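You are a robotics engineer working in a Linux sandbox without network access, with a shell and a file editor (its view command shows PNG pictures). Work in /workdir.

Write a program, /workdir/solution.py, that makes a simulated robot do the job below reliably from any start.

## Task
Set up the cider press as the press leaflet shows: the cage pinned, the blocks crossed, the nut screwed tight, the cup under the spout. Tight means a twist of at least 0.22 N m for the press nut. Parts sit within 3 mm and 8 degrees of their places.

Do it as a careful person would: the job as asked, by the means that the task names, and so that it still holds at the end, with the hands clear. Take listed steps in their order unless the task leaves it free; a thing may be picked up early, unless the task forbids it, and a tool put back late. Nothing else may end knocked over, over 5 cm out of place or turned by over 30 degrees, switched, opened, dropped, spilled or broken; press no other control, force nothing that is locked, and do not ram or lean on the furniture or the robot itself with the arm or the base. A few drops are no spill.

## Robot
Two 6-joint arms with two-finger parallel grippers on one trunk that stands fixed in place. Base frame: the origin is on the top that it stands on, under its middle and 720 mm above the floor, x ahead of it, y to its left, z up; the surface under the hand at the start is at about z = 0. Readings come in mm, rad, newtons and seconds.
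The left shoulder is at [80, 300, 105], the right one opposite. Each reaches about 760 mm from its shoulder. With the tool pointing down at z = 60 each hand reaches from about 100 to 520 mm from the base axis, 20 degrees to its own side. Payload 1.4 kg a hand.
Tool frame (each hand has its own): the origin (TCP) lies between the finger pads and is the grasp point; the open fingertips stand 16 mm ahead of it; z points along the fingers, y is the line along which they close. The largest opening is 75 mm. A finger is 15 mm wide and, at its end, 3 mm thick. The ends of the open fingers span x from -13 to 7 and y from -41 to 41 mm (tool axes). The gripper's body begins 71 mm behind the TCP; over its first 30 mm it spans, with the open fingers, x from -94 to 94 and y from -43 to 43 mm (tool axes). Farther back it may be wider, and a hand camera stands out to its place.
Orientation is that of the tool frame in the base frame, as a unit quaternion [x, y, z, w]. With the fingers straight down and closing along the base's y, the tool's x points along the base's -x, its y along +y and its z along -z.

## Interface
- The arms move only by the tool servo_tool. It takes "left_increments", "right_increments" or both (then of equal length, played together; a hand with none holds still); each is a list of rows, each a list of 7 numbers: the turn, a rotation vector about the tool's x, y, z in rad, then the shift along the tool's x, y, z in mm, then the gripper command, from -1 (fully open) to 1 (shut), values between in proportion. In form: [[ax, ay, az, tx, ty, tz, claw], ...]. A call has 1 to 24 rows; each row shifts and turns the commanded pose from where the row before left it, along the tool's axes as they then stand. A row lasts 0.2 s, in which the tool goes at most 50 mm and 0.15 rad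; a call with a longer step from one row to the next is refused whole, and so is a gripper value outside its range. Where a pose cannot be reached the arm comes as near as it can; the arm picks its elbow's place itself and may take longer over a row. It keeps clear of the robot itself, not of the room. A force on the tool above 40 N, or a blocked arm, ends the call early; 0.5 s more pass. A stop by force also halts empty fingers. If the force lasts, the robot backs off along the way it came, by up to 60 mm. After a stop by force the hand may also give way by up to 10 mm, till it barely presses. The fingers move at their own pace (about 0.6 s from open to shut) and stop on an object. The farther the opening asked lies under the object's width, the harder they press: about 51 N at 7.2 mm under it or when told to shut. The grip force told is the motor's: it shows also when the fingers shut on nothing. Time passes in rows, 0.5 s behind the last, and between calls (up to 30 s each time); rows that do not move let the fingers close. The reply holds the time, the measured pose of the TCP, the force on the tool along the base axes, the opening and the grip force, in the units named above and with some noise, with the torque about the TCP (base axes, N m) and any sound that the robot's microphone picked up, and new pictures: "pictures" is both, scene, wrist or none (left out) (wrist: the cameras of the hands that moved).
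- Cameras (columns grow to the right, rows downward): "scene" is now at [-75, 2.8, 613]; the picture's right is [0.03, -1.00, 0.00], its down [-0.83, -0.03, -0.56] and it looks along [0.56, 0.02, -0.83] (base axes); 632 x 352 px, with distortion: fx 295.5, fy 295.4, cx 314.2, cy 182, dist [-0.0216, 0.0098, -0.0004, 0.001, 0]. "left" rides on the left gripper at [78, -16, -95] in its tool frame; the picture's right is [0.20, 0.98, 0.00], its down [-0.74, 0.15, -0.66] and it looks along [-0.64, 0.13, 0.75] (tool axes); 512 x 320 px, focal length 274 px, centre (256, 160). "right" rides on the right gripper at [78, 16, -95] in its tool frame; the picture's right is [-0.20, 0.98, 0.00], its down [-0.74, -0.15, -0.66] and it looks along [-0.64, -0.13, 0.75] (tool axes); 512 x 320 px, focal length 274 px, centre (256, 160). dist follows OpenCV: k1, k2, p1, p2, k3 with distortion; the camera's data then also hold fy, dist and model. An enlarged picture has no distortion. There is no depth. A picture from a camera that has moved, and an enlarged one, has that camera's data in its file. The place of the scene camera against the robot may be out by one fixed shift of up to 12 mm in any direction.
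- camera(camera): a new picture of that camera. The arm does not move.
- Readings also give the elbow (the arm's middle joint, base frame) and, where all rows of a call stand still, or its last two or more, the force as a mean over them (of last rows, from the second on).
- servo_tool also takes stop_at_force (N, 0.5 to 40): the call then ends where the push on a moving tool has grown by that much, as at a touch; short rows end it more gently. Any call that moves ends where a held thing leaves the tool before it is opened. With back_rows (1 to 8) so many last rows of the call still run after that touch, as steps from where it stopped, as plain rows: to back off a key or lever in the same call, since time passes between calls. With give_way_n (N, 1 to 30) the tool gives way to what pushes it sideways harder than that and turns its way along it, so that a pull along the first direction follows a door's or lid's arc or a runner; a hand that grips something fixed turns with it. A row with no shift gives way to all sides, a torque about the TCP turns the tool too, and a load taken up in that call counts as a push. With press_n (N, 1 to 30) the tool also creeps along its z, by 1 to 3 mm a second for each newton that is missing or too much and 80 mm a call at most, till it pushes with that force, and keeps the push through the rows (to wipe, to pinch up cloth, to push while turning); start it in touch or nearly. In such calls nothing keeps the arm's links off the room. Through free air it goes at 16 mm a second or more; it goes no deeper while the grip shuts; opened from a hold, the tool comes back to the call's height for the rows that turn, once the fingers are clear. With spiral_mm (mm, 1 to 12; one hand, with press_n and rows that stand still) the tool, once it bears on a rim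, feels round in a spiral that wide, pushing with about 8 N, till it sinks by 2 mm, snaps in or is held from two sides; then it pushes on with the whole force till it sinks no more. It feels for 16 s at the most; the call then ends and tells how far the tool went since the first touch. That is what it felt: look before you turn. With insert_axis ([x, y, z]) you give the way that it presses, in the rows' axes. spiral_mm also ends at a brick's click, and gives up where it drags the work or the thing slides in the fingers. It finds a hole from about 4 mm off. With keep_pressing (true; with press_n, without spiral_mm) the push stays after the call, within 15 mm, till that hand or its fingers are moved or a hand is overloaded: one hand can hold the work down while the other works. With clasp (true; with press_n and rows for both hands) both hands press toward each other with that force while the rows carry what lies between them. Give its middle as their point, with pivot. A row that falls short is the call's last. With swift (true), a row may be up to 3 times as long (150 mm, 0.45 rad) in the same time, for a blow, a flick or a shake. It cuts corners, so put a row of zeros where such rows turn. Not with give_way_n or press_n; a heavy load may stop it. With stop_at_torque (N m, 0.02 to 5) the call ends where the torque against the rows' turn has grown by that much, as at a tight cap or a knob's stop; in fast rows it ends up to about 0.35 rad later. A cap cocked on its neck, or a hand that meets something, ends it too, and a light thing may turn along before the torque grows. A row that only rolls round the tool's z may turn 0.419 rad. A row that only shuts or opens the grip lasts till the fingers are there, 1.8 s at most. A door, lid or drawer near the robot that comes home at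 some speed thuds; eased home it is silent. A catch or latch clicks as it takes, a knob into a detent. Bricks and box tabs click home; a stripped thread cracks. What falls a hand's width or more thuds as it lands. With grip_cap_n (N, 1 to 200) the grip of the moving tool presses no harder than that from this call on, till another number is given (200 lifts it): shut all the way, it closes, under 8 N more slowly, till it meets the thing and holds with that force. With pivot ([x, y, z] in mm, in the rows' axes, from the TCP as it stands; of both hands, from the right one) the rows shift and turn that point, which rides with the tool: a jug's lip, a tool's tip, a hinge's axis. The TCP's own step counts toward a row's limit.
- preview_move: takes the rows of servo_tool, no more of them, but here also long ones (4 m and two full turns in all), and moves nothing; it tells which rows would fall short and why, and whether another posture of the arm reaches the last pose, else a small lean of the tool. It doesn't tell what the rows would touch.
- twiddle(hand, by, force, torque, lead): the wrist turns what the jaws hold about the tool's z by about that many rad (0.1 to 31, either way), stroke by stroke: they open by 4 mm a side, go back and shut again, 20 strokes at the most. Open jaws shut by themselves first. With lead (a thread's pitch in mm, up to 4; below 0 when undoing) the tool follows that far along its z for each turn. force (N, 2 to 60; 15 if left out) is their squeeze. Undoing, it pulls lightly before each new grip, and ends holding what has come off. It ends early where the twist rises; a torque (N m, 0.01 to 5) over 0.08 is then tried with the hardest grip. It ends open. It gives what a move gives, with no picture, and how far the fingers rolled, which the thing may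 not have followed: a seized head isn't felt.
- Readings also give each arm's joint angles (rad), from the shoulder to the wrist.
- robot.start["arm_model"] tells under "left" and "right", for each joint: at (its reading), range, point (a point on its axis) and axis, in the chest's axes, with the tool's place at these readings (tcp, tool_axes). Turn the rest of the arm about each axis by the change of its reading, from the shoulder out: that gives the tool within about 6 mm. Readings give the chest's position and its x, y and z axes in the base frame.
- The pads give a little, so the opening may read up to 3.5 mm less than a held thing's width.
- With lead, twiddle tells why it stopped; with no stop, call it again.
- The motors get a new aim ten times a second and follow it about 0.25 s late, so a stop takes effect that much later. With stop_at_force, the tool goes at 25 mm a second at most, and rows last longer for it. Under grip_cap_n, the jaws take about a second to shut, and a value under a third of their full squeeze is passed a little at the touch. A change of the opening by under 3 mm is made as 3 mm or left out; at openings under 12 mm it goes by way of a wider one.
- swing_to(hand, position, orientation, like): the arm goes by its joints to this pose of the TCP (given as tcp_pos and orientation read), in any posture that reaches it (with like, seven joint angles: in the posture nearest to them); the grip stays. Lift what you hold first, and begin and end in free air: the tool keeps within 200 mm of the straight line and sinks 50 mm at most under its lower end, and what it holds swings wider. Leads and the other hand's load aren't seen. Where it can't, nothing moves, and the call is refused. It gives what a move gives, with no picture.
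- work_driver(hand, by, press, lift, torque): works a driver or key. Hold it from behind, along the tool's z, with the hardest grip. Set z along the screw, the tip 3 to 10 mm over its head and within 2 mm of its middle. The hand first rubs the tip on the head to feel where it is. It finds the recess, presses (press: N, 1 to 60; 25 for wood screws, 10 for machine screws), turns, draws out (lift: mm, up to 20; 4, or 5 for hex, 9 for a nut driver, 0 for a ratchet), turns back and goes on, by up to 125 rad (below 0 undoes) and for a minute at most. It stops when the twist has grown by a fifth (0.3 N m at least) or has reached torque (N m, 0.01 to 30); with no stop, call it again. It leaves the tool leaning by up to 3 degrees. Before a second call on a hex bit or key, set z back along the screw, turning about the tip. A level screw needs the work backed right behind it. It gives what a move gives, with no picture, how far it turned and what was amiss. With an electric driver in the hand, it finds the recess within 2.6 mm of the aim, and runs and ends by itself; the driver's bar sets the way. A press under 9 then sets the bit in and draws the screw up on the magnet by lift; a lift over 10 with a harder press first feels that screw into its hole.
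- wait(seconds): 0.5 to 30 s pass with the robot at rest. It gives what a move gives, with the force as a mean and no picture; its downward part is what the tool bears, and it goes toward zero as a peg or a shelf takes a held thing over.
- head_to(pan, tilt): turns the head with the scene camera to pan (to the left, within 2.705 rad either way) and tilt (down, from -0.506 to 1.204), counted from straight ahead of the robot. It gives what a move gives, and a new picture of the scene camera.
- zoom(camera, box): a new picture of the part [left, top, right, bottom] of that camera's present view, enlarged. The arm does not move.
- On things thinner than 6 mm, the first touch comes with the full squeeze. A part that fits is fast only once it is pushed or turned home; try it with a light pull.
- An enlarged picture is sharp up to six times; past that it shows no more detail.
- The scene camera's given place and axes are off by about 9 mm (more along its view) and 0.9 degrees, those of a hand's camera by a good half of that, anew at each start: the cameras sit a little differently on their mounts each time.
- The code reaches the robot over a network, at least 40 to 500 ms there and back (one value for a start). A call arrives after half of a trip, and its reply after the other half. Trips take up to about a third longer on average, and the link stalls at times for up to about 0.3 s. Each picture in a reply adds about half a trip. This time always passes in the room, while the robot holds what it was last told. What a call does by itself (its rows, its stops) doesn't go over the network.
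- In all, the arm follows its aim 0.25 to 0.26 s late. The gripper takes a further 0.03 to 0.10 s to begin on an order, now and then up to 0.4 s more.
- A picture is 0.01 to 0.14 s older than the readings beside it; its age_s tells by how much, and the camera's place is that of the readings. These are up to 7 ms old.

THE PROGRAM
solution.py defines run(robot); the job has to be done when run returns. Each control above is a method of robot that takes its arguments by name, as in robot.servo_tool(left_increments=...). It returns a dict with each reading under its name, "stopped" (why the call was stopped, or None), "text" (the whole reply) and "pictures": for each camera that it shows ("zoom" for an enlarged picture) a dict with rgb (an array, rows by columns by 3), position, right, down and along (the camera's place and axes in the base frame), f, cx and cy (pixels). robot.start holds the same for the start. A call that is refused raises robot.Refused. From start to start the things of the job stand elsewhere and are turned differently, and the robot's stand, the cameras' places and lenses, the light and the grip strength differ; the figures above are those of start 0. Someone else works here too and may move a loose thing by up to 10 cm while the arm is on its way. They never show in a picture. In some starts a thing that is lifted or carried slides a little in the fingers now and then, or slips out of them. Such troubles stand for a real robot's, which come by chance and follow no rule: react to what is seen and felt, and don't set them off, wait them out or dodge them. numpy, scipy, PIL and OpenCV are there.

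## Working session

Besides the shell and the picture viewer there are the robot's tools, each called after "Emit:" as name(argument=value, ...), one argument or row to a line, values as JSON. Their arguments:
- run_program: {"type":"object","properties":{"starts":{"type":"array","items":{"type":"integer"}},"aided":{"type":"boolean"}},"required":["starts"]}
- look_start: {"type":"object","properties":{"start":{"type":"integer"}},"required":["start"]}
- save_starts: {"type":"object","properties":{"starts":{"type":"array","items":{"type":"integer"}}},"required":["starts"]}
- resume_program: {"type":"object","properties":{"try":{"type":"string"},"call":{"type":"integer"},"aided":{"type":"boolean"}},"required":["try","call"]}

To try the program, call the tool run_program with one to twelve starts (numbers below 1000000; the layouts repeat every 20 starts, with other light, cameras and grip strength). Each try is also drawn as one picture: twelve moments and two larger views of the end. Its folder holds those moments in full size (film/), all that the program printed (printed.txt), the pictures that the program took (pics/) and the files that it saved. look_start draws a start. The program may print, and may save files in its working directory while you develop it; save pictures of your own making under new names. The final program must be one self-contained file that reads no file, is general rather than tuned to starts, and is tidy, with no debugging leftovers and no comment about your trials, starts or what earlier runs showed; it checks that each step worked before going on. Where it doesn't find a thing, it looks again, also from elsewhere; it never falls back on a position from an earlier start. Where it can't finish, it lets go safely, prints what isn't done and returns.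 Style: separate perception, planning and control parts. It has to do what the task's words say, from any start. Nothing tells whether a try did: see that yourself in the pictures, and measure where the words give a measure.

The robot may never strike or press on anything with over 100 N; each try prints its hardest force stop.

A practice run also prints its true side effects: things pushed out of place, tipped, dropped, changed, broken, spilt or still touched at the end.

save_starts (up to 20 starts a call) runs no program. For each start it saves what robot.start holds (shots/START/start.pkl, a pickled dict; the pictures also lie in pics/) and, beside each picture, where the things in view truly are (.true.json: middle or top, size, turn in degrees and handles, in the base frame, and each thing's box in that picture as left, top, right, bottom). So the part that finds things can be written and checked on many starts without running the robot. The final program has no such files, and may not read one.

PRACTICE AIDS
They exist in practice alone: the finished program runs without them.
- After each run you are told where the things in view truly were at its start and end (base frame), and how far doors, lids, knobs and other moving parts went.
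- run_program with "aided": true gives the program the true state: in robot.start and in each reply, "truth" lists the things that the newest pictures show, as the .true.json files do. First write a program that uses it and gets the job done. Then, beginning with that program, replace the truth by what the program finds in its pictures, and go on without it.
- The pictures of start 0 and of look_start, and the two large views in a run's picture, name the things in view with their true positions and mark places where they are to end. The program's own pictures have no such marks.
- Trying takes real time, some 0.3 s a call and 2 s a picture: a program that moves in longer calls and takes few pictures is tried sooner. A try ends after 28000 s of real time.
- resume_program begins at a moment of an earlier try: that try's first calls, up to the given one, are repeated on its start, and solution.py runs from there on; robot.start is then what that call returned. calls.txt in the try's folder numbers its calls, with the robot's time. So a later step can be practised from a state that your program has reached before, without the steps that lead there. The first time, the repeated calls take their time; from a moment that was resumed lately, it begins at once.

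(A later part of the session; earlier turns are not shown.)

```bash
cd /workdir; cat src/h_control.py src/i_skills.py
```

```text
# ======================================================================================
# Control: moving the arms and the fingers
# ======================================================================================

FAST, CARRY, TURNING, STEADY, SLOW = 44.0, 32.0, 26.0, 12.0, 5.0  # mm a row; 330 mm count as one rad
MOST_ROWS = 24
TOUCH, CUP_SQUEEZE, FULL_SQUEEZE = 18.0, 18.0, 200.0  # N
PAD_CORNERS = PAD + np.array([[20, 0, 0], [-20, 0, 0], [0, 25, 0], [0, -25, 0]])


def row_time(A, B, pace):
    twist = twist_between(A, B)
    return max(norm(twist[:3]), 330 * norm(twist[3:])) / pace


def paced(start, legs):
    """Poses a row apart, through legs (pose, pace), starting and ending gently. Also gives the legs left over."""
    poses, times = [start], [0.0]
    while legs and times[-1] < MOST_ROWS - 6:
        T, pace = legs[0]
        time, left = row_time(poses[-1], T, pace), MOST_ROWS - 4 - times[-1]
        poses.append(T if time <= left else moved(poses[-1], twist_between(poses[-1], T) * left / time))
        times.append(times[-1] + min(time, left) + 1e-9)
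        legs = legs[1:] if time <= left else legs
    ramp = min(2.5, times[-1] / 2)
    middles = np.arange(math.ceil(times[-1] + ramp + 0.2)) + 0.5
    speeds = np.minimum(np.minimum(middles, middles[::-1]), max(ramp, 0.5))
    at = np.interp(np.cumsum(speeds) / speeds.sum() * times[-1], times, np.arange(len(times))).clip(max=len(times) - 1 - 1e-9)
    return [moved(poses[int(a)], twist_between(poses[int(a)], poses[int(a) + 1]) * (a % 1)) for a in at], legs


class Arms:
    def __init__(self, robot, world):
        self.robot, self.world, self.readings = robot, world, robot.start
        self.claw = {hand: -1.0 for hand in SIDE}
        self.load = {hand: None for hand in SIDE}
        self.width = {hand: 0.0 for hand in SIDE}
        self.borne = {hand: (0.0, PAD) for hand in SIDE}  # the weight that the command allows for, and where it hangs

    def play(self, hand, poses, **options):
        """Sends the arm from the first pose through the others, one a row. Tells whether it was stopped."""
        thing, first = self.load[hand], braced(hand, poses[0], *self.borne[hand])
        self.borne[hand] = (thing.kind.weight, apply(self.world.filter.value[thing], thing.shape.centre)) if thing else (0.0, PAD)
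        poses = [first] + [braced(hand, T, *self.borne[hand]) for T in poses[1:]]
        twists = [twist_between(A, B) for A, B in zip(poses, poses[1:])]
        rows = [[*map(float, twist[3:]), *map(float, twist[:3]), self.claw[hand]] for twist in twists]
        try:
            self.readings = self.robot.servo_tool(**{hand + "_increments": rows}, **options)
        except self.robot.Refused as refusal:
            raise Trouble(f"a move was refused ({refusal})")
        self.world.take(self.readings)
        width, stopped = self.width[hand], self.readings["stopped"] or ""
        if thing and ("left the tool" in stopped or self.world.gap[hand] < max(width - 7, width / 2)):
            self.unload(hand)
            thing.fallen = True
            raise Trouble(f"the {thing.kind.name} slipped out of the fingers")
        return bool(stopped)

    def follow(self, hand, legs, **options):
        """Moves the tool through legs (pose as the arm reads it, pace). Tells whether it was stopped."""
        poses = [self.world.read[hand]]
        while legs:
            start = poses[-1]
            poses, legs = paced(start, legs)
            if self.play(hand, [start] + poses, **options):
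                return True
        return False

    def travel(self, hand, route):
        top = CARRY if self.load[hand] else FAST
        legs = [(forward(hand, self.world.joints_to_read(hand, q)), np.clip(top * room, STEADY, top)) for q, room in route]
        if self.follow(hand, legs) or (legs and norm((self.world.read[hand] - legs[-1][0])[:3, 3]) > 30):
            raise Trouble("the arm was stopped on its way")

    def glide(self, hand, poses, pace=STEADY, **options):
        """Moves the tool straight through true poses. Tells whether it was stopped."""
        return self.follow(hand, [(self.world.pose_to_read(hand, T), pace) for T in poses], **options)

    def miss(self, hand, T):
        """How far the load, or else the pads, are from where this tool pose has them. Height counts half."""
        thing = self.load[hand]
        points = apply(self.world.filter.value[thing], thing.shape.hull) if thing else PAD_CORNERS
        shifts = (apply(self.world.tool(hand), points) - apply(T, points)) * [1, 1, 0.5]
        return norm(shifts) / math.sqrt(len(points))

    def settle(self, hand, T, within, most=9.0):
        """The joints are soft, so what is left of a move is made up for; in all by `most`, in case something is in
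        the way. Tells whether the tool has about got there."""
        for _ in range(4):
            left = norm((self.world.tool(hand) - T)[:3, 3])
            most -= left
            if self.miss(hand, T) <= within or most < 0:
                break
            self.glide(hand, [T], SLOW)
        return self.miss(hand, T) < within + 1.3

    def twist(self, hand):
        """The twist that the hand reads against turning clockwise, about the upright through its pads."""
        lever = self.world.read[hand][:3, :3] @ PAD / 1000
        return (self.readings[hand + "_wrist_torque"] - np.cross(lever, self.readings[hand + "_ft_force"]))[2]

    def set_gap(self, hand, gap):
        self.claw[hand] = float(np.clip(1 - gap / 37.5, -1, 1))

    def move_fingers(self, hand, gap, **options):
        self.set_gap(hand, gap)
        self.play(hand, [self.world.read[hand]] * 2, **options)

    def shut(self, hand, thing, grip, squeeze):
        """Shuts the fingers on a thing that lies between them as the grip has it."""
        self.move_fingers(hand, 0, grip_cap_n=squeeze)
        if not -5 < self.world.gap[hand] - grip.width < 3.5:
            raise Trouble(f"the fingers did not shut well on the {thing.kind.name}")

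    def grasp(self, hand, thing, grip):
        self.shut(hand, thing, grip, CUP_SQUEEZE if thing.kind is CUP else FULL_SQUEEZE)
        self.world.attach(thing, hand, grip.tool)
        self.load[hand], self.width[hand] = thing, grip.width

    def grip(self, hand):
        """How the hand holds its load now."""
        return Grip(inv(self.world.filter.value[self.load[hand]]), self.width[hand])

    def unload(self, hand):
        self.world.detach(self.load[hand])
        self.load[hand] = None

    def release(self, hand, gap):
        """Lets the ground take over the load's weight, and opens the fingers."""
        self.unload(hand)
        if self.borne[hand][0]:
            self.play(hand, [self.world.read[hand]] * 3)
        self.move_fingers(hand, gap)


# ======================================================================================
# Control: taking, putting and screwing, guided by the pictures
# ======================================================================================

REST = 0.3 * UP  # where a thing is let go, against its place
SEATED_TWIST, MOST_TWIST = 0.25, 0.7  # N m; the readings hold up to about 0.2 of the joints' own friction
HUB_SQUEEZE = 46.0  # N; with this the pads slip round the nut's hub at about twice the twist that is asked


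class Skills:
    def __init__(self, world, watcher, planner, arms):
        self.world, self.watcher, self.planner, self.arms = world, watcher, planner, arms
        self.origin = []  # the place on the table that the load came from, if it did

    # ---- getting about

    def go(self, hand, q):
        other = next(h for h in SIDE if h != hand)
        for mover, goal in ((other, PARK), (hand, q)):
            if not self.planner.parked(mover) if goal is PARK else abs(self.world.joints(mover) - goal).max() > 0.01:
                self.arms.travel(mover, self.planner.route(mover, goal, self.arms.load[mover]))

    def go_to(self, hand, T):
        q = inverse(hand, T)
        if joint_room(q) < 0:
            raise Trouble("a pose is out of reach")
        self.go(hand, q)

    def park(self):
        self.go("left", PARK)

    def unfold(self):
        """From the start, both arms go up and back, out of the head's view."""
        world, arms = self.world, self.arms
        for hand in SIDE:
            arms.follow(hand, [(shifted(world.read[hand], 70 * UP) @ pose(R=ry(-0.45)), FAST)])
            arms.travel(hand, [(world.joints(hand) + (PARK - world.joints(hand)) * n / 12, 1.0) for n in range(1, 13)])

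    def withdraw(self, hand):
        """Takes a hand up from whatever it is at."""
        world, arms = self.world, self.arms
        if not self.planner.parked(hand):
            if not arms.load[hand] and arms.claw[hand] == 1 and world.gap[hand] > 3:
                arms.move_fingers(hand, world.gap[hand] + 10)
            arms.travel(hand, [(raised(hand, world.joints(hand), height), 0.2) for height in (20, 40)])

    def back_off(self, hand, near):
        """Takes the fingers out by way of a near pose, to where the hand's camera sees what they have left."""
        hover = hover_pose(hand, near, round(self.world.gap[hand]), self.planner.obstacles(hand))
        self.arms.glide(hand, [near, hover], 9)

    def look_from(self, hand, point, distance=330.0):
        """Brings a hand's camera to see a point and gives its picture; None if there is no such view."""
        q = self.planner.view(hand, np.array(point, float), distance)
        if q is not None:
            self.go(hand, q)
            return self.watcher.hand_picture(hand)

    def fail(self, hand, tool, why):
        """Gives up a move; the planner then prefers other poses of the tool."""
        self.planner.shunned.append((hand, tool))
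        raise Trouble(why)

    # ---- taking

    def reach_for(self, hand, thing, grip):
        """Brings the open fingers round a thing, looking on the way."""
        world, arms, name = self.world, self.arms, thing.kind.name
        planned = world.pose(thing)

        def check_place():
            if thing.lost or norm((world.pose(thing) - planned)[:3, 3]) > 14:
                raise Trouble(f"the {name} is not where it was")

        arms.set_gap(hand, grip.opening(PICK_ROOM))
        self.go_to(hand, hover_pose(hand, near_pose(planned, grip), grip.opening(PICK_ROOM), self.planner.obstacles(hand)))
        self.watcher.look(hand, [thing])
        check_place()
        arms.glide(hand, [near_pose(world.pose(thing), grip)])
        shown = self.watcher.sees(hand, thing)
        check_place()
        T = world.pose(thing)
        if not shown:
            self.fail(hand, T @ grip.tool, f"the {name} does not show before the fingers")
        if self.planner.pick_site(thing, [10 * UP]).clearance(hand, grip, T) < -3.5:
            raise Trouble(f"there is no room for the fingers at the {name}")
        arrived = arms.settle(hand, near_pose(T, grip), 2.0, 25)
        if not arrived or arms.glide(hand, [T @ grip.tool], SLOW, stop_at_force=TOUCH) or not arms.settle(hand, T @ grip.tool, 1.1):
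            self.fail(hand, T @ grip.tool, f"the fingers did not get to the {name}")

    def take(self, plan):
        world, arms, hand, thing = self.world, self.arms, plan.hand, plan.thing
        world.turn_frame(thing, plan.spin)
        self.reach_for(hand, thing, plan.grip)
        self.origin = [] if thing.fitted else [world.pose(thing)]
        self.planner.shunned.append((hand, world.tool(hand)))
        arms.grasp(hand, thing, plan.grip)
        self.planner.shunned.pop()
        way = [shifted(world.tool(hand), shift) for shift in reversed(plan.way)]
        if arms.glide(hand, way, 8, stop_at_force=30 if thing.fitted else None) or norm((world.tool(hand) - way[-1])[:3, 3]) > 20:
            raise Trouble(f"the {thing.kind.name} does not come free")
        self.watcher.look(hand, [thing])

    def drag(self, thing, hand, tool, shift):
        """Pulls a thing along the table, with a fingertip in its hole."""
        world, arms, planned = self.world, self.arms, self.world.centre(thing)
        arms.set_gap(hand, 0)
        self.go_to(hand, shifted(tool, 20 * UP))
        if not self.watcher.inspect(hand, thing) or norm(world.centre(thing) - planned) > 14:
            raise Trouble(f"the {thing.kind.name} is not where it was")
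        tool = shifted(tool, world.centre(thing) - planned)
        arms.settle(hand, shifted(tool, 20 * UP), 1.0, 25)
        arms.glide(hand, [tool], SLOW)
        arms.settle(hand, tool, 0.8)
        first = world.tool(hand)
        arms.glide(hand, [shifted(first, -7 * UP), shifted(first, shift - 7 * UP)], SLOW, stop_at_force=TOUCH)
        T, gone = world.pose(thing), (world.tool(hand) - first)[:3, 3] * [1, 1, 0]
        world.turn_frame(thing, inv(T) @ shifted(T, gone))
        world.loosen(thing, 4, 0.15)
        self.back_off(hand, shifted(world.tool(hand), 30 * UP))
        if not self.watcher.inspect(hand, thing):
            raise Trouble(f"the {thing.kind.name} did not follow the finger")

    # ---- putting

    def align(self, site, target, within, most):
        """Looks and corrects until the load is at a target, which moves with the estimate. Tells whether it got there."""
        thing, hand = site.thing, site.thing.hand
        for _ in range(3):
            self.watcher.inspect(hand, thing, site.landmarks)
            small = self.arms.miss(hand, target()) < within + 1.2
            if not self.arms.settle(hand, target(), within, most):
                return False
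            if small:
                break
        return True

    def lower(self, site, surely=True):
        """Carries the load along a site's way until it is down. Where it meets something it backs out and tries again;
        if it need not go surely to its place, it stays where it meets the ground."""
        world, arms, thing, hand = self.world, self.arms, site.thing, site.thing.hand
        index = site.best(hand, arms.grip(hand), -3.5)[1]
        if index is None:
            raise Trouble(f"the {thing.kind.name} cannot be put down as it is held")

        def target(shift):
            return shifted(site.goal() @ site.spins[index], shift) @ arms.grip(hand).tool

        way = [*site.way, REST]
        if arms.miss(hand, target(way[0])) > 12:
            self.go_to(hand, target(way[0]))
        for _ in range(3):
            world.loosen(thing, 1.0, 0.03)
            for n, shift in enumerate(way):
                stopped = n > 0 and arms.glide(hand, [target(shift)], SLOW, stop_at_force=TOUCH)
                precise = n > 0 and norm((shift - way[-1])[:2]) < 14 and (n < 2 or shift[2] < 15)
                if stopped or not self.align(site, functools.partial(target, shift), 0.85 if precise else 1.6, 9 if n else 30):
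                    break
                if surely and n < len(way) - 1:
                    self.check_load(site, site.goal() @ site.spins[index])
            else:
                return
            if not surely and n == len(way) - 1:
                return
            world.jolt(0.5, 0.005)
            arms.glide(hand, [target(shift) for shift in way[max(n - 1, 0)::-1]], 8)
        self.fail(hand, target(REST), f"the {thing.kind.name} does not go into its place")

    def check_load(self, site, T):
        thing, hand = site.thing, site.thing.hand
        for mark in site.landmarks:
            if mark.lost or (mark.kind is PRESS and mark.misses > 1):
                raise Trouble(f"the {mark.kind.name} is not where it was")
        if thing.misses > 3 or site.clearance(hand, self.arms.grip(hand), T) < -4.5:
            raise Trouble(f"the {thing.kind.name} has slid in the fingers")

    def let_go(self, site):
        world, arms, thing, hand = self.world, self.arms, site.thing, site.thing.hand
        grip, T = arms.grip(hand), world.pose(thing)
        arms.release(hand, site.opening(hand, grip, T))
        thing.fitted = bool(site.landmarks) and thing.kind is not CUP
        self.back_off(hand, near_pose(T, grip))
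        return self.watcher.inspect(hand, thing, site.landmarks)

    def put(self, site, surely=True):
        """Puts the load down at a site. Tells whether it shows there afterwards."""
        self.lower(site, surely)
        return self.let_go(site)

    def set_down(self, thing):
        """Puts the load back where it came from, or else on a free spot."""
        site = self.planner.aside(thing, self.arms.grip(thing.hand), self.origin)
        self.origin = []
        if not site:
            raise Trouble(f"there is no spot for the {thing.kind.name}")
        self.put(site, surely=False)

    # ---- screwing

    def note_turn(self, nut, angle, doubt):
        """Takes in that the nut has been turned clockwise."""
        nut.turns += angle / (2 * np.pi)
        self.world.turn_frame(nut, pose([0, 0, -PITCH * angle / (2 * np.pi)], rz(-angle)))
        self.world.loosen(nut, 0.2 + 0.06 * angle, [0.005, 0.005, doubt])
        self.world.jolt(0.4, 0.01)

    def stir(self, nut, angle, landmarks):
        """Runs the loose nut down its thread: one fingertip goes round and pushes a wing."""
        world, arms, (hand, R) = self.world, self.arms, self.planner.stir(nut)
        arms.set_gap(hand, 0)
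        self.go_to(hand, shifted(stirring(world.pose(nut), R, heading(world.pose(nut)) + np.pi / 2), 28 * UP))
        self.watcher.inspect(hand, nut, landmarks)
        T = world.pose(nut)
        circle = [shifted(stirring(T, R, heading(T) + np.pi / 2 - a), -UP * PITCH * a / (2 * np.pi))
                  for a in np.linspace(0, angle + 1.3, round(6 * angle) + 8)]
        arms.settle(hand, shifted(circle[0], 28 * UP), 1.5, 25)
        if arms.glide(hand, circle[:1], SLOW, stop_at_force=TOUCH) or not arms.settle(hand, circle[0], 1.5):
            raise Trouble("the fingertip did not get between the nut's wings")
        self.note_turn(nut, angle, 0.3)
        if arms.glide(hand, circle[1:] + circle[-2:-5:-1], 9):
            raise Trouble("the fingertip was stopped on its way round")
        self.back_off(hand, shifted(circle[-4], 26 * UP))
        self.find_nut(hand, nut, landmarks)

    def stroke(self, nut, landmarks):
        """Turns the nut by its hub as far as the arm goes. Where the twist rises it goes on slowly, until the nut stays
        behind while the pads slip round it. Tells whether it is tight."""
        world, arms, (hand, grip, spin, angle) = self.world, self.arms, self.planner.stroke(nut)
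        world.turn_frame(nut, spin)
        self.reach_for(hand, nut, grip)
        arms.shut(hand, nut, grip, HUB_SQUEEZE)
        first, twists = world.tool(hand), [0.0]

        def turned():
            return -wrap(heading(world.tool(hand) @ inv(first)) + angle / 2) + angle / 2

        def turn(by, pace, **options):
            axis, T = pose(world.pose(nut)[:3, 3]), world.tool(hand)
            arc = [axis @ pose([0, 0, -PITCH * a / (2 * np.pi)], rz(-a)) @ inv(axis) @ T for a in np.linspace(0, by, round(8 * by) + 2)]
            return arms.glide(hand, arc[1:], pace, **options)

        if turn(angle, TURNING, stop_at_torque=SEATED_TWIST) or arms.twist(hand) > SEATED_TWIST:
            while len(twists) < 15 and twists[-1] < MOST_TWIST and turned() < angle + 0.05:
                turn(0.03, SLOW)
                twists.append(arms.twist(hand))
        self.note_turn(nut, turned(), 0.05)
        unslipped = heading(world.pose(nut))
        arms.move_fingers(hand, grip.opening(PICK_ROOM))
        self.back_off(hand, shifted(world.tool(hand), 28 * UP))
        shown = self.find_nut(hand, nut, landmarks)
        slip = wrap(2 * (heading(world.pose(nut)) - unslipped)) / 2
        return max(twists) > MOST_TWIST or (shown and max(twists) > 0.3 and 0.16 < slip < 0.7)

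    def find_nut(self, hand, nut, landmarks):
        """Looks how the nut stands after it has been turned. Tells whether it shows."""
        picture = self.watcher.hand_picture(hand)
        self.watcher.find_turn(nut, picture)
        focus = [*landmarks, nut]
        return nut in self.watcher.observe(picture, focus) + self.watcher.zoom_on(self.world.centre(nut), 65, focus)
```

```bash
cd /workdir; cat src/j_job.py src/f_watch.py
```

```text
# ======================================================================================
# The job
# ======================================================================================

MOST_TRIES, MOST_TROUBLES, MOST_NUT_MOVES = 7, 16, 24


class Job:
    def __init__(self, robot):
        self.world = World(robot.start)
        self.watcher, self.planner, self.arms = Watcher(robot, self.world), Planner(self.world), Arms(robot, self.world)
        self.skills = Skills(self.world, self.watcher, self.planner, self.arms)
        self.steps, self.tight = leaflet_steps(), False

    # ---- finding things

    def begin(self):
        """Finds the things with the head; then each hand's camera looks at them, which ties the arms to the head."""
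        world, watcher = self.world, self.watcher
        for hand in SIDE:
            watcher.calibrate(Picture(self.arms.readings["pictures"][hand], hand))
        self.skills.unfold()
        watcher.aim_head()
        watcher.survey()
        for hand in SIDE:
            own = [world.centre(t) for t in world.of_kind(*PARTS) if (world.centre(t)[1] > 0) == (hand == "left")]
            views = [(np.median(own, axis=0), 370)] if own else []
            for point, distance in views + [(world.centre(press), 330) for press in world.of_kind(PRESS)]:
                picture = self.skills.look_from(hand, point, distance)
                if picture:
                    watcher.calibrate(picture)
                    watcher.observe(picture, most=10)
        self.look_round(PRESS, *PARTS)

    def look_round(self, *kinds):
        """While things of these kinds are missing, the hands look wherever the head does not see."""
        watcher, tried = self.watcher, []
        while set(kinds) & set(watcher.missing()) and len(tried) < 12:
            spots = np.array([p for p in watcher.unseen if all(norm(p - other) > 90 for other in tried)])
            if not len(spots):
                return
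            point = spots[(np.linalg.norm(spots[:, None] - spots, axis=-1) < 110).sum(1).argmax()]
            tried.append(point)
            if picture := self.skills.look_from("left" if point[1] > 0 else "right", point):
                watcher.observe(picture)
                watcher.search(picture, (point[:2] - 150, point[:2] + 150))

    def look_for(self, kind):
        """Looks for things of a kind on the table, and also on the press if one has fallen."""
        self.skills.park()
        self.watcher.survey()
        for press in self.world.of_kind(PRESS) if kind in self.watcher.fallen and kind in self.watcher.missing() else ():
            self.watcher.search_fall(self.world.centre(press))
        self.look_round(kind)

    def look_again(self, kind):
        """Looks for the things of a kind, and at each loose one from near by."""
        self.look_for(kind)
        for thing in self.loose(kind):
            centre = self.world.centre(thing)
            if picture := self.skills.look_from("left" if centre[1] > 0 else "right", centre, 280):
                self.watcher.observe(picture, [thing])

    def review(self):
        """With the arms out of the way, looks closely at the press and at all that is in place."""
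        self.skills.park()
        things = [self.press()] + [thing for thing in map(self.occupant, self.steps) if thing]
        self.watcher.zoom_on(apply(self.world.pose(self.press()), [-30, 0, 110]), 130, things)

    # ---- what is where

    def press(self):
        if not self.world.of_kind(PRESS):
            raise Trouble("the press is not found")
        return self.world.of_kind(PRESS)[0]

    def height(self, thing):
        return (inv(self.world.pose(self.press())) @ self.world.pose(thing))[2, 3]

    def goal(self, step):
        """A part's place. The second half and the pins go by the eyes that are there."""
        world, T = self.world, self.world.pose(self.press()) @ step.place
        if step.kind is HIGH_HALF and (low := self.occupant(self.steps[0])):
            return pose([*world.pose(low)[:2, 3], T[2, 3]], rz(heading(world.pose(low)) + np.pi))
        if step.kind is PIN and all(halves := [self.occupant(s) for s in self.steps[:2]]):
            eyes = [apply(world.pose(half), [side * step.place[0, 3], 0, 56]) for half, side in zip(halves, (1, -1))]
            return pose([*(0.35 * eyes[0] + 0.65 * eyes[1])[:2], T[2, 3]], T[:3, :3])
        return T

    def occupant(self, step):
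        """The thing that is at a step's place, well or badly; None if there is none."""
        goal = self.world.pose(self.press()) @ step.place
        for thing in self.world.of_kind(step.kind):
            sideways, upward, angle = step.misfit(self.world.pose(thing), goal)
            if not (thing.lost or thing.hand) and sideways < 16 and -14 < upward < 32 and angle < 0.6:
                return thing

    def loose(self, kind):
        placed = [self.occupant(step) for step in self.steps if step.kind is kind]
        return [thing for thing in self.world.of_kind(kind) if not thing.lost and thing not in placed]

    def in_place(self, step):
        """Tells whether a step is done. A part that has just been put down is held to closer limits than the task's."""
        thing = self.occupant(step)
        if not thing or step.kind is NUT:
            return bool(thing) and self.tight and abs(self.height(thing) - NUT_SEAT) < 3
        sideways, upward, angle = step.misfit(self.world.pose(thing), self.goal(step))
        share = 1.0 if step.passed else min(0.45 + 0.15 * step.tries, 0.95)
        step.passed = sideways < 3 * share and abs(upward) < 3 and angle < 0.135 * share
        return step.passed

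    def locked(self, step):
        """The pins hold the cage, and the nut holds the stack."""
        holders = [s for s in self.steps if s.kind is (PIN if step.kind in HALVES else NUT if step.kind in STACKED else None)]
        return bool(holders) and all(map(self.occupant, holders))

    def next_step(self):
        return next((step for step in self.steps if not self.in_place(step) and not self.locked(step)), None)

    def way(self, step):
        return step.way @ self.goal(step)[:3, :3].T

    def landmarks(self, step):
        halves = [self.occupant(s) for s in self.steps[:2] if step.kind in HALVES + (PIN, LID) and s is not step]
        return [self.press(), *filter(None, halves)]

    def site(self, step, thing, way=None, turned=None):
        return Site(self.planner, thing, lambda: self.goal(step), self.way(step) if way is None else way, RELEASE_ROOM,
                    turned or step.spins, self.landmarks(step))

    # ---- doing a step

    def plan(self, step):
        """The best way to bring a part to a step's place. One that lies on the press comes first."""
        world, planner, there = self.world, self.planner, self.occupant(step)
        picks = [planner.pick_site(there, self.way(step))] if there else map(planner.pick_site, self.loose(step.kind))
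        plans = filter(None, (planner.transfer(pick, self.site(step, pick.thing)) for pick in picks))
        axis = world.pose(self.press())[:2, 3]
        return min(plans, key=lambda plan: plan.cost - 10 * (norm(world.centre(plan.thing)[:2] - axis) < 105), default=None)

    def pull_near(self, kind):
        for thing in self.loose(kind) if kind in (PLATE, WASHER) else ():
            if how := self.planner.drag(thing):
                self.skills.drag(thing, *how)

    def dare_more(self, _):
        self.planner.least_room = SCANT_ROOM

    def make_room(self):
        """Parts that lie so near the press that it would bar the hand once it is built up are moved away first."""
        world, planner, press = self.world, self.planner, self.world.pose(self.press())
        for kind, step in {step.kind: step for step in self.steps[2:]}.items():
            ahead = [s.kind.shape.solids.at(press @ s.place) for s in self.steps[:self.steps.index(step)]]
            for thing in self.loose(kind):
                if norm((world.centre(thing) - press[:3, 3])[:2]) < 290 and not planner.taking(planner.pick_site(thing, ahead=ahead), 3.5):
                    if plan := planner.transfer(planner.pick_site(thing), self.site(step, thing), ahead):
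                        self.skills.take(plan)
                        self.skills.put(planner.spot_site(thing, plan.spot, RELEASE_ROOM), surely=False)

    def bring(self, step):
        """Takes a part, anew from a spot on the table if no one grip will do, and puts it in its place."""
        skills = self.skills
        for _ in range(3):
            self.planner.least_room = USUAL_ROOM
            plan = self.plan(step)
            for remedy in (self.look_again, self.pull_near, self.dare_more):
                if not plan:
                    remedy(step.kind)
                    plan = self.plan(step)
            if not plan:
                raise Trouble(f"no {step.kind.name} is found within reach")
            skills.take(plan)
            if plan.spot is None:
                return skills.put(self.site(step, plan.thing))
            skills.put(self.planner.spot_site(plan.thing, plan.spot, RELEASE_ROOM), surely=False)
        raise Trouble(f"no grip on the {step.kind.name} suits its place")

    def take_up(self, thing, way):
        plan = self.planner.taking(self.planner.pick_site(thing, way))
        if not plan:
            raise Trouble(f"the fingers cannot get at the {thing.kind.name}")
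        self.skills.take(plan)

    def adjust(self, step, thing):
        """Lifts a part a little and puts it right."""
        self.take_up(thing, [3 * UP])
        return self.skills.put(self.site(step, thing, [3 * UP], [step.nearest_spin(self.world.pose(thing), self.goal(step))]))

    def screw(self, step, nut):
        """Runs the nut down till about a turn is left, and does the rest in a grip, which does not push the press."""
        def turns_left():
            return (min(self.height(nut), THREAD_START - PITCH * nut.turns) - NUT_SEAT) / PITCH

        if nut.misses:
            self.skills.park()
            self.watcher.find_turn(nut, self.watcher.scene_picture(self.world.centre(nut), 65))
        for _ in range(MOST_NUT_MOVES):
            if turns_left() > 1.5:
                self.skills.stir(nut, 2 * np.pi * min(turns_left() - 0.85, 3.0), self.landmarks(step))
            elif self.skills.stroke(nut, self.landmarks(step)):
                self.tight = True
                return
        raise Trouble("the nut does not seat")

    def do(self, step):
        thing = self.occupant(step)
        sideways, upward, angle = step.misfit(self.world.pose(thing), self.goal(step)) if thing else (np.inf,) * 3
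        if step.kind is NUT and thing and (thing.turns or (sideways < 3 and upward < 3 and angle < 0.12)):
            return self.screw(step, thing)
        for other in reversed(self.steps):
            if other.lies_on(step) and (cover := self.occupant(other)):
                self.take_up(cover, self.way(other))
                self.skills.set_down(cover)
        near = sideways < 8 and abs(upward) < 3 and step.kind not in (PIN, NUT)
        if not (self.adjust(step, thing) if near else self.bring(step)):
            raise Trouble(f"{step.name} does not show in its place")

    def recover(self):
        """Gets the hands free and clear, and looks at everything anew."""
        world, skills, watcher = self.world, self.skills, self.watcher
        for hand in SIDE:
            skills.withdraw(hand)
            if self.arms.load[hand]:
                skills.set_down(self.arms.load[hand])
        skills.park()
        world.jolt(1.0, 0.02)
        for thing in [thing for thing in world.things if thing.fallen]:
            world.things.remove(thing)
            watcher.fallen.add(thing.kind)
            watcher.search_fall(world.centre(thing))
        watcher.survey()

    def advance(self):
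        """Does the first step that is not done. Tells whether there is more to do."""
        if not self.world.of_kind(PRESS):
            self.look_for(PRESS)
        step = self.next_step()
        if not step or step.kind is NUT:
            self.review()
            step = self.next_step()
        if not step or step.tries == MOST_TRIES:
            return False
        if step is self.steps[0]:
            self.make_room()
        step.tries += 1
        self.do(step)
        return True

    def leave(self):
        """Lets go of whatever is still held, as low as the hand gets, and takes the hands clear."""
        for hand in SIDE:
            if self.arms.load[hand]:
                thing = self.arms.load[hand]
                drop = apply(self.world.pose(thing), thing.shape.hull)[:, 2].min()
                self.arms.glide(hand, [shifted(self.world.tool(hand), -drop * UP)], SLOW, stop_at_force=8)
                self.arms.release(hand, self.arms.width[hand] + PICK_ROOM)
                self.skills.withdraw(hand)
        self.skills.park()

    def report(self):
        found = self.world.of_kind(PRESS)
        left = [step.name for step in self.steps if not (found and self.in_place(step))]
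        print("Not done: " + ", ".join(left) + "." if left else "The press is set up.")

    def run(self):
        action, troubles = self.begin, 0
        while action and troubles < MOST_TROUBLES:
            try:
                action = None if action() is False else self.advance
            except Trouble as trouble:
                print(f"Trouble: {trouble}.")
                action, troubles = self.recover, troubles + 1
        try:
            self.leave()
        except Trouble as trouble:
            print(f"Trouble: {trouble}.")
        self.report()


def run(robot):
    Job(robot).run()


# ======================================================================================
# Perception: taking pictures, following known things and finding missing ones
# ======================================================================================

TABLE = ((60, -580), (660, 580))
SPOTS = np.array([[x, y, 15.0] for x in range(100, 600, 40) for y in range(-540, 541, 40)])
MODEL_ERROR = {LEAFLET: 3.0, CAGE_BOARD: 1.2, BLOCK_BOARD: 2.5, CUP: 0.4}
GOOD_MATCH, SURE_FIND, LIKELY_FIND = 0.42, 0.64, 0.48


class Watcher:
    def __init__(self, robot, world):
        self.robot, self.world = robot, world
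        self.scene = robot.start["pictures"]["scene"]
        self.unseen, self.fallen = SPOTS, set()

    # ---- pictures

    def aim_head(self):
        self.scene = self.robot.head_to(pan=0.0, tilt=1.0)["pictures"]["scene"]

    def zoom(self, middle, half_width):
        height, width = self.scene["rgb"].shape[:2]
        half = np.array([1, height / width]) * min(half_width, width / 2)
        middle = np.clip(middle, half, [width, height] - half)
        return self.robot.zoom(camera="scene", box=[float(v) for v in (*(middle - half), *(middle + half))])["pictures"]["zoom"]

    def scene_picture(self, point, radius):
        """An enlarged view of a ball round a point."""
        view = Picture(self.scene, "scene")
        middle, depth = view.project(self.world.eye(view), point)
        return Picture(self.zoom(middle, max(1.8 * radius * view.f / depth, view.width / 12)), "scene")

    def table_picture(self):
        height, width = self.scene["rgb"].shape[:2]
        middle, f = np.array([width, height]) / 2, self.scene["f"]
        spots = [(u * wide, v) for v, wide in ((-0.3, 0.85), (0.13, 1)) for u in (-0.68, 0.68, 0)]
        return merged_picture([self.zoom(middle, width / 2)] + [self.zoom(middle + f * np.array(s), 0.44 * f) for s in spots])

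    def hand_picture(self, hand):
        picture = Picture(self.robot.camera(camera=hand)["pictures"][hand], hand)
        self.world.take_picture(picture)
        return picture

    def robot_blockers(self, picture):
        world, own = self.world, picture.camera
        if own == "scene":
            return [(world.robot_solids(), 2 + max(world.doubt(hand) for hand in SIDE) / 2)]
        return [(fingers_shape(world.gap[own]).solids.at(world.tool(own)), 1.5),
                (world.robot_solids([hand for hand in SIDE if hand != own]), 6)]

    # ---- following known things

    def calibrate(self, picture):
        """The fingers in a hand's own picture tell how the camera sits on the hand."""
        world, hand = self.world, picture.camera
        eye, tool = world.eye(picture), world.tool(hand)
        terms = [((hand, "mount"), -adjoint(inv(tool) @ eye))]
        fit = Fit(fingers_shape(world.gap[hand]), tool, picture, eye, world.filter.spread(terms) + variances(0.3, 0.002))
        if fit.match > GOOD_MATCH:
            world.measure(terms, fit, picture, 0.3)

    def observe(self, picture, focus=(), most=5):
        """Corrects the estimate by a picture. Returns the things that it clearly shows; marks those that it lacks."""
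        world, robot = self.world, self.robot_blockers(picture)
        eye, size = world.eye(picture), {}
        for thing in (thing for thing in world.things if not thing.lost):
            pixels, depth = picture.project(eye, apply(world.pose(thing), thing.shape.skin[::5]))
            inside = pixels[picture.holds(pixels) & (depth > 20)]
            if len(inside) > 2 and thing.kind is not LEAFLET:
                size[thing] = np.ptp(inside, axis=0).sum() / (4 if thing.kind in BOARDS else 1)
        others = sorted((thing for thing in size if thing not in focus and size[thing] > 45), key=lambda t: -size[t])
        chosen = others[:max(most - len(focus), 2)] + [thing for thing in focus if thing in size]
        self.register(picture, [thing for thing in size if not thing.hand], robot)
        return [thing for thing in sorted(chosen, key=lambda t: (t in focus and not t.fitted, -size[t]))
                if self.follow(thing, picture, robot + self.neighbours(thing, size), thing in focus)]

    def neighbours(self, thing, things):
        return [(Solids.joined([self.world.solids(t) for t in things if t is not thing and not t.lost] + [STAND]), -0.3)]

    def register(self, picture, things, blockers):
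        """Where the eye's place is still in doubt, all things in view are first matched as one."""
        world, eye = self.world, self.world.eye(picture)
        if not things:
            return
        anchor = min(things, key=lambda thing: norm(world.centre(thing) - apply(eye, [0, 0, 200])))
        T, terms = world.pose(anchor), world.seen_terms(anchor, picture)
        cov = world.filter.spread(terms)
        if np.trace(about(-anchor.shape.centre, cov)[:3, :3]) > 7 ** 2:
            group = Group([(thing.shape, inv(T) @ world.pose(thing)) for thing in things])
            fit = Fit(group, T, picture, eye, cov, blockers)
            if fit.match > 0.25:
                world.measure(terms, fit, picture, 1.5)

    def follow(self, thing, picture, blockers, closely):
        """Fits one thing; one that is watched closely is also sought a little way off. Tells whether it shows."""
        world = self.world
        if thing.kind in PARTS:
            world.loosen(thing, 0.15)
        T, eye, terms = world.pose(thing), world.eye(picture), world.seen_terms(thing, picture)
        cov = world.filter.spread(terms) + world.slack(thing, 0.5)
        fit = Fit(thing.shape, T, picture, eye, cov, blockers)
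        samples = fit.samples
        if len(samples) < 16:
            return False
        share = len(samples) / samples.in_view * samples.framed
        for wider in ((3, 0.12), (8, 0.3)) if thing.hand else ((4, None),):
            if closely and thing.kind in PARTS and share > 0.2 and fit.match < 0.62:
                again = Fit(thing.shape, T, picture, eye, cov + world.slack(thing, *wider), blockers)
                if again.match > max(fit.match + 0.1 + 0.05 * thing.fitted, 0.5):
                    world.loosen(thing, *wider)
                    fit = again
        if thing.kind.colour and not (thing.hand or thing.fitted or thing.kind.colour(*fit.samples.tint(picture))):
            fit.match *= 0.65
        thing.share = share
        if share > 0.3 and fit.match < 0.25:
            thing.misses += 1
            if thing.kind in PARTS and not (thing.hand or thing.turns):
                thing.lost |= share > 0.4 and (fit.match < 0.15 or not thing.fitted)
        if fit.match < GOOD_MATCH - 0.08 * (thing.kind not in PARTS) or (not closely and len(samples) < 30 and share < 0.6):
            return False
        world.measure(terms, fit, picture, MODEL_ERROR.get(thing.kind, 0.25))
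        thing.misses = 0
        return True

    def look(self, hand, focus=()):
        return self.observe(self.hand_picture(hand), focus)

    def zoom_on(self, point, radius, focus=()):
        return self.observe(self.scene_picture(point, radius), focus)

    def sees(self, hand, thing):
        """Tells whether a hand's camera shows a thing where it is believed to be, or else the head's."""
        return thing in self.look(hand, [thing]) or thing in self.zoom_on(self.world.centre(thing), thing.shape.radius + 25, [thing])

    def inspect(self, hand, thing, landmarks=()):
        """Looks at a thing from two sides, with a hand and with the head. Tells whether either shows it."""
        focus = [*landmarks, thing]
        return thing in self.look(hand, focus) + self.zoom_on(self.world.centre(thing), thing.shape.radius + 25, focus)

    def find_turn(self, thing, picture):
        """Finds how a thing with two folds has been turned about its axis."""
        world, eye = self.world, self.world.eye(picture)
        blockers = self.robot_blockers(picture) + self.neighbours(thing, world.things)
        T = world.pose(thing)
        fits = [Fit(thing.shape, T @ pose(R=rz(a)), picture, eye, variances([1.5, 1.5, 2], [0.02, 0.02, 0.12]),
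                    blockers, shifts=False) for a in np.arange(16) * np.pi / 16]
        best = max(fits, key=lambda fit: fit.score * min(1.0, 0.4 + fit.seen))
        if best.match > GOOD_MATCH:
            world.turn_frame(thing, pose(R=rz(heading(inv(T) @ best.pose))))
            world.loosen(thing, 0.2, [0, 0, 0.06])
        return best.match > GOOD_MATCH

    # ---- finding missing things

    def missing(self):
        return [kind for kind in KINDS if len(self.world.of_kind(kind)) < kind.count]

    def survey(self):
        """Checks all known things in a picture of the whole table and searches it for the others."""
        world, picture = self.world, self.table_picture()
        world.things = [thing for thing in world.things if thing.fitted or not thing.lost]
        for thing in world.things:
            thing.lost, thing.share = False, 0.0
        shown = self.observe(picture, world.things)
        gone = [thing for thing in world.of_kind(*PARTS) if thing.lost or (thing.share > 0.4 and not thing.fitted)]
        gone += [press for press in world.of_kind(PRESS) if press.misses > 2]
        gone = [thing for thing in gone if not (thing in shown or thing.hand)]
        self.fallen |= {thing.kind for thing in gone if thing.fitted}
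        world.things = [thing for thing in world.things if thing not in gone]
        self.unseen = SPOTS
        self.search(picture, TABLE)

    def search_fall(self, point):
        """Looks round a place over which something has fallen; by the press it may lie on top of other things."""
        by_press = any(norm((self.world.pose(press)[:3, 3] - point)[:2]) < 170 for press in self.world.of_kind(PRESS))
        self.search(self.scene_picture(point * [1, 1, 0] + 50 * UP, 140), (point[:2] - 150, point[:2] + 150),
                    (0, 50, 110, 155) if by_press else (0,))

    def search(self, picture, box, floors=(0,)):
        world, eye, robot = self.world, self.world.eye(picture), self.robot_blockers(picture)
        finder = Finder(picture, eye, box, robot + [(world.solids(thing), -0.3) for thing in world.things
                                                    if thing.kind not in BOARDS], floors)
        found = []
        for kinds, least, tilted in ((KINDS[:-2], SURE_FIND, False), (KINDS, LIKELY_FIND, True)):
            for kind in kinds:
                while kind in self.missing() and (thing := self.find(finder, kind, least, tilted)):
                    found.append(thing)
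        for thing in sorted(found, key=lambda t: t.kind in PARTS):
            if len(floors) == 1 or all(norm((world.centre(thing) - world.pose(p)[:3, 3])[:2]) > 110 for p in world.of_kind(PRESS)):
                world.rest(thing)
        spots = self.unseen
        covered = ~picture.holds(picture.project(eye, spots)[0], 25) | ((spots[:, :2] < box[0]) | (spots[:, :2] > box[1])).any(1)
        for solids, margin in finder.blockers:
            covered |= solids.hide(spots, eye[:3, 3], margin + 10)
        taken = Solids.joined([STAND] + [world.solids(thing) for thing in world.of_kind(PRESS, LEAFLET)]).top_under(spots) > 0
        self.unseen = spots[covered & ~taken]

    def find(self, finder, kind, least, tilted):
        world, picture = self.world, finder.picture
        known = [world.centre(thing) for thing in world.of_kind(kind)]
        fit = finder.best(kind, known, tilted or kind in self.fallen, kind in self.fallen)
        if fit.evidence < least:
            return None
        if kind in HALVES and all(half in self.missing() for half in HALVES):
            kind = max(HALVES, key=lambda half: finder.mark(half, fit.pose))
        thing = world.add(kind, world.eye(picture) @ inv(finder.eye) @ fit.pose)
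        fit.drive = fit.drive - fit.information @ fit.twist
        world.measure(world.seen_terms(thing, picture), fit, picture, MODEL_ERROR.get(kind, 0.25))
        if kind not in BOARDS:
            finder.explain(kind.shape.solids.at(fit.pose))
        return thing
```

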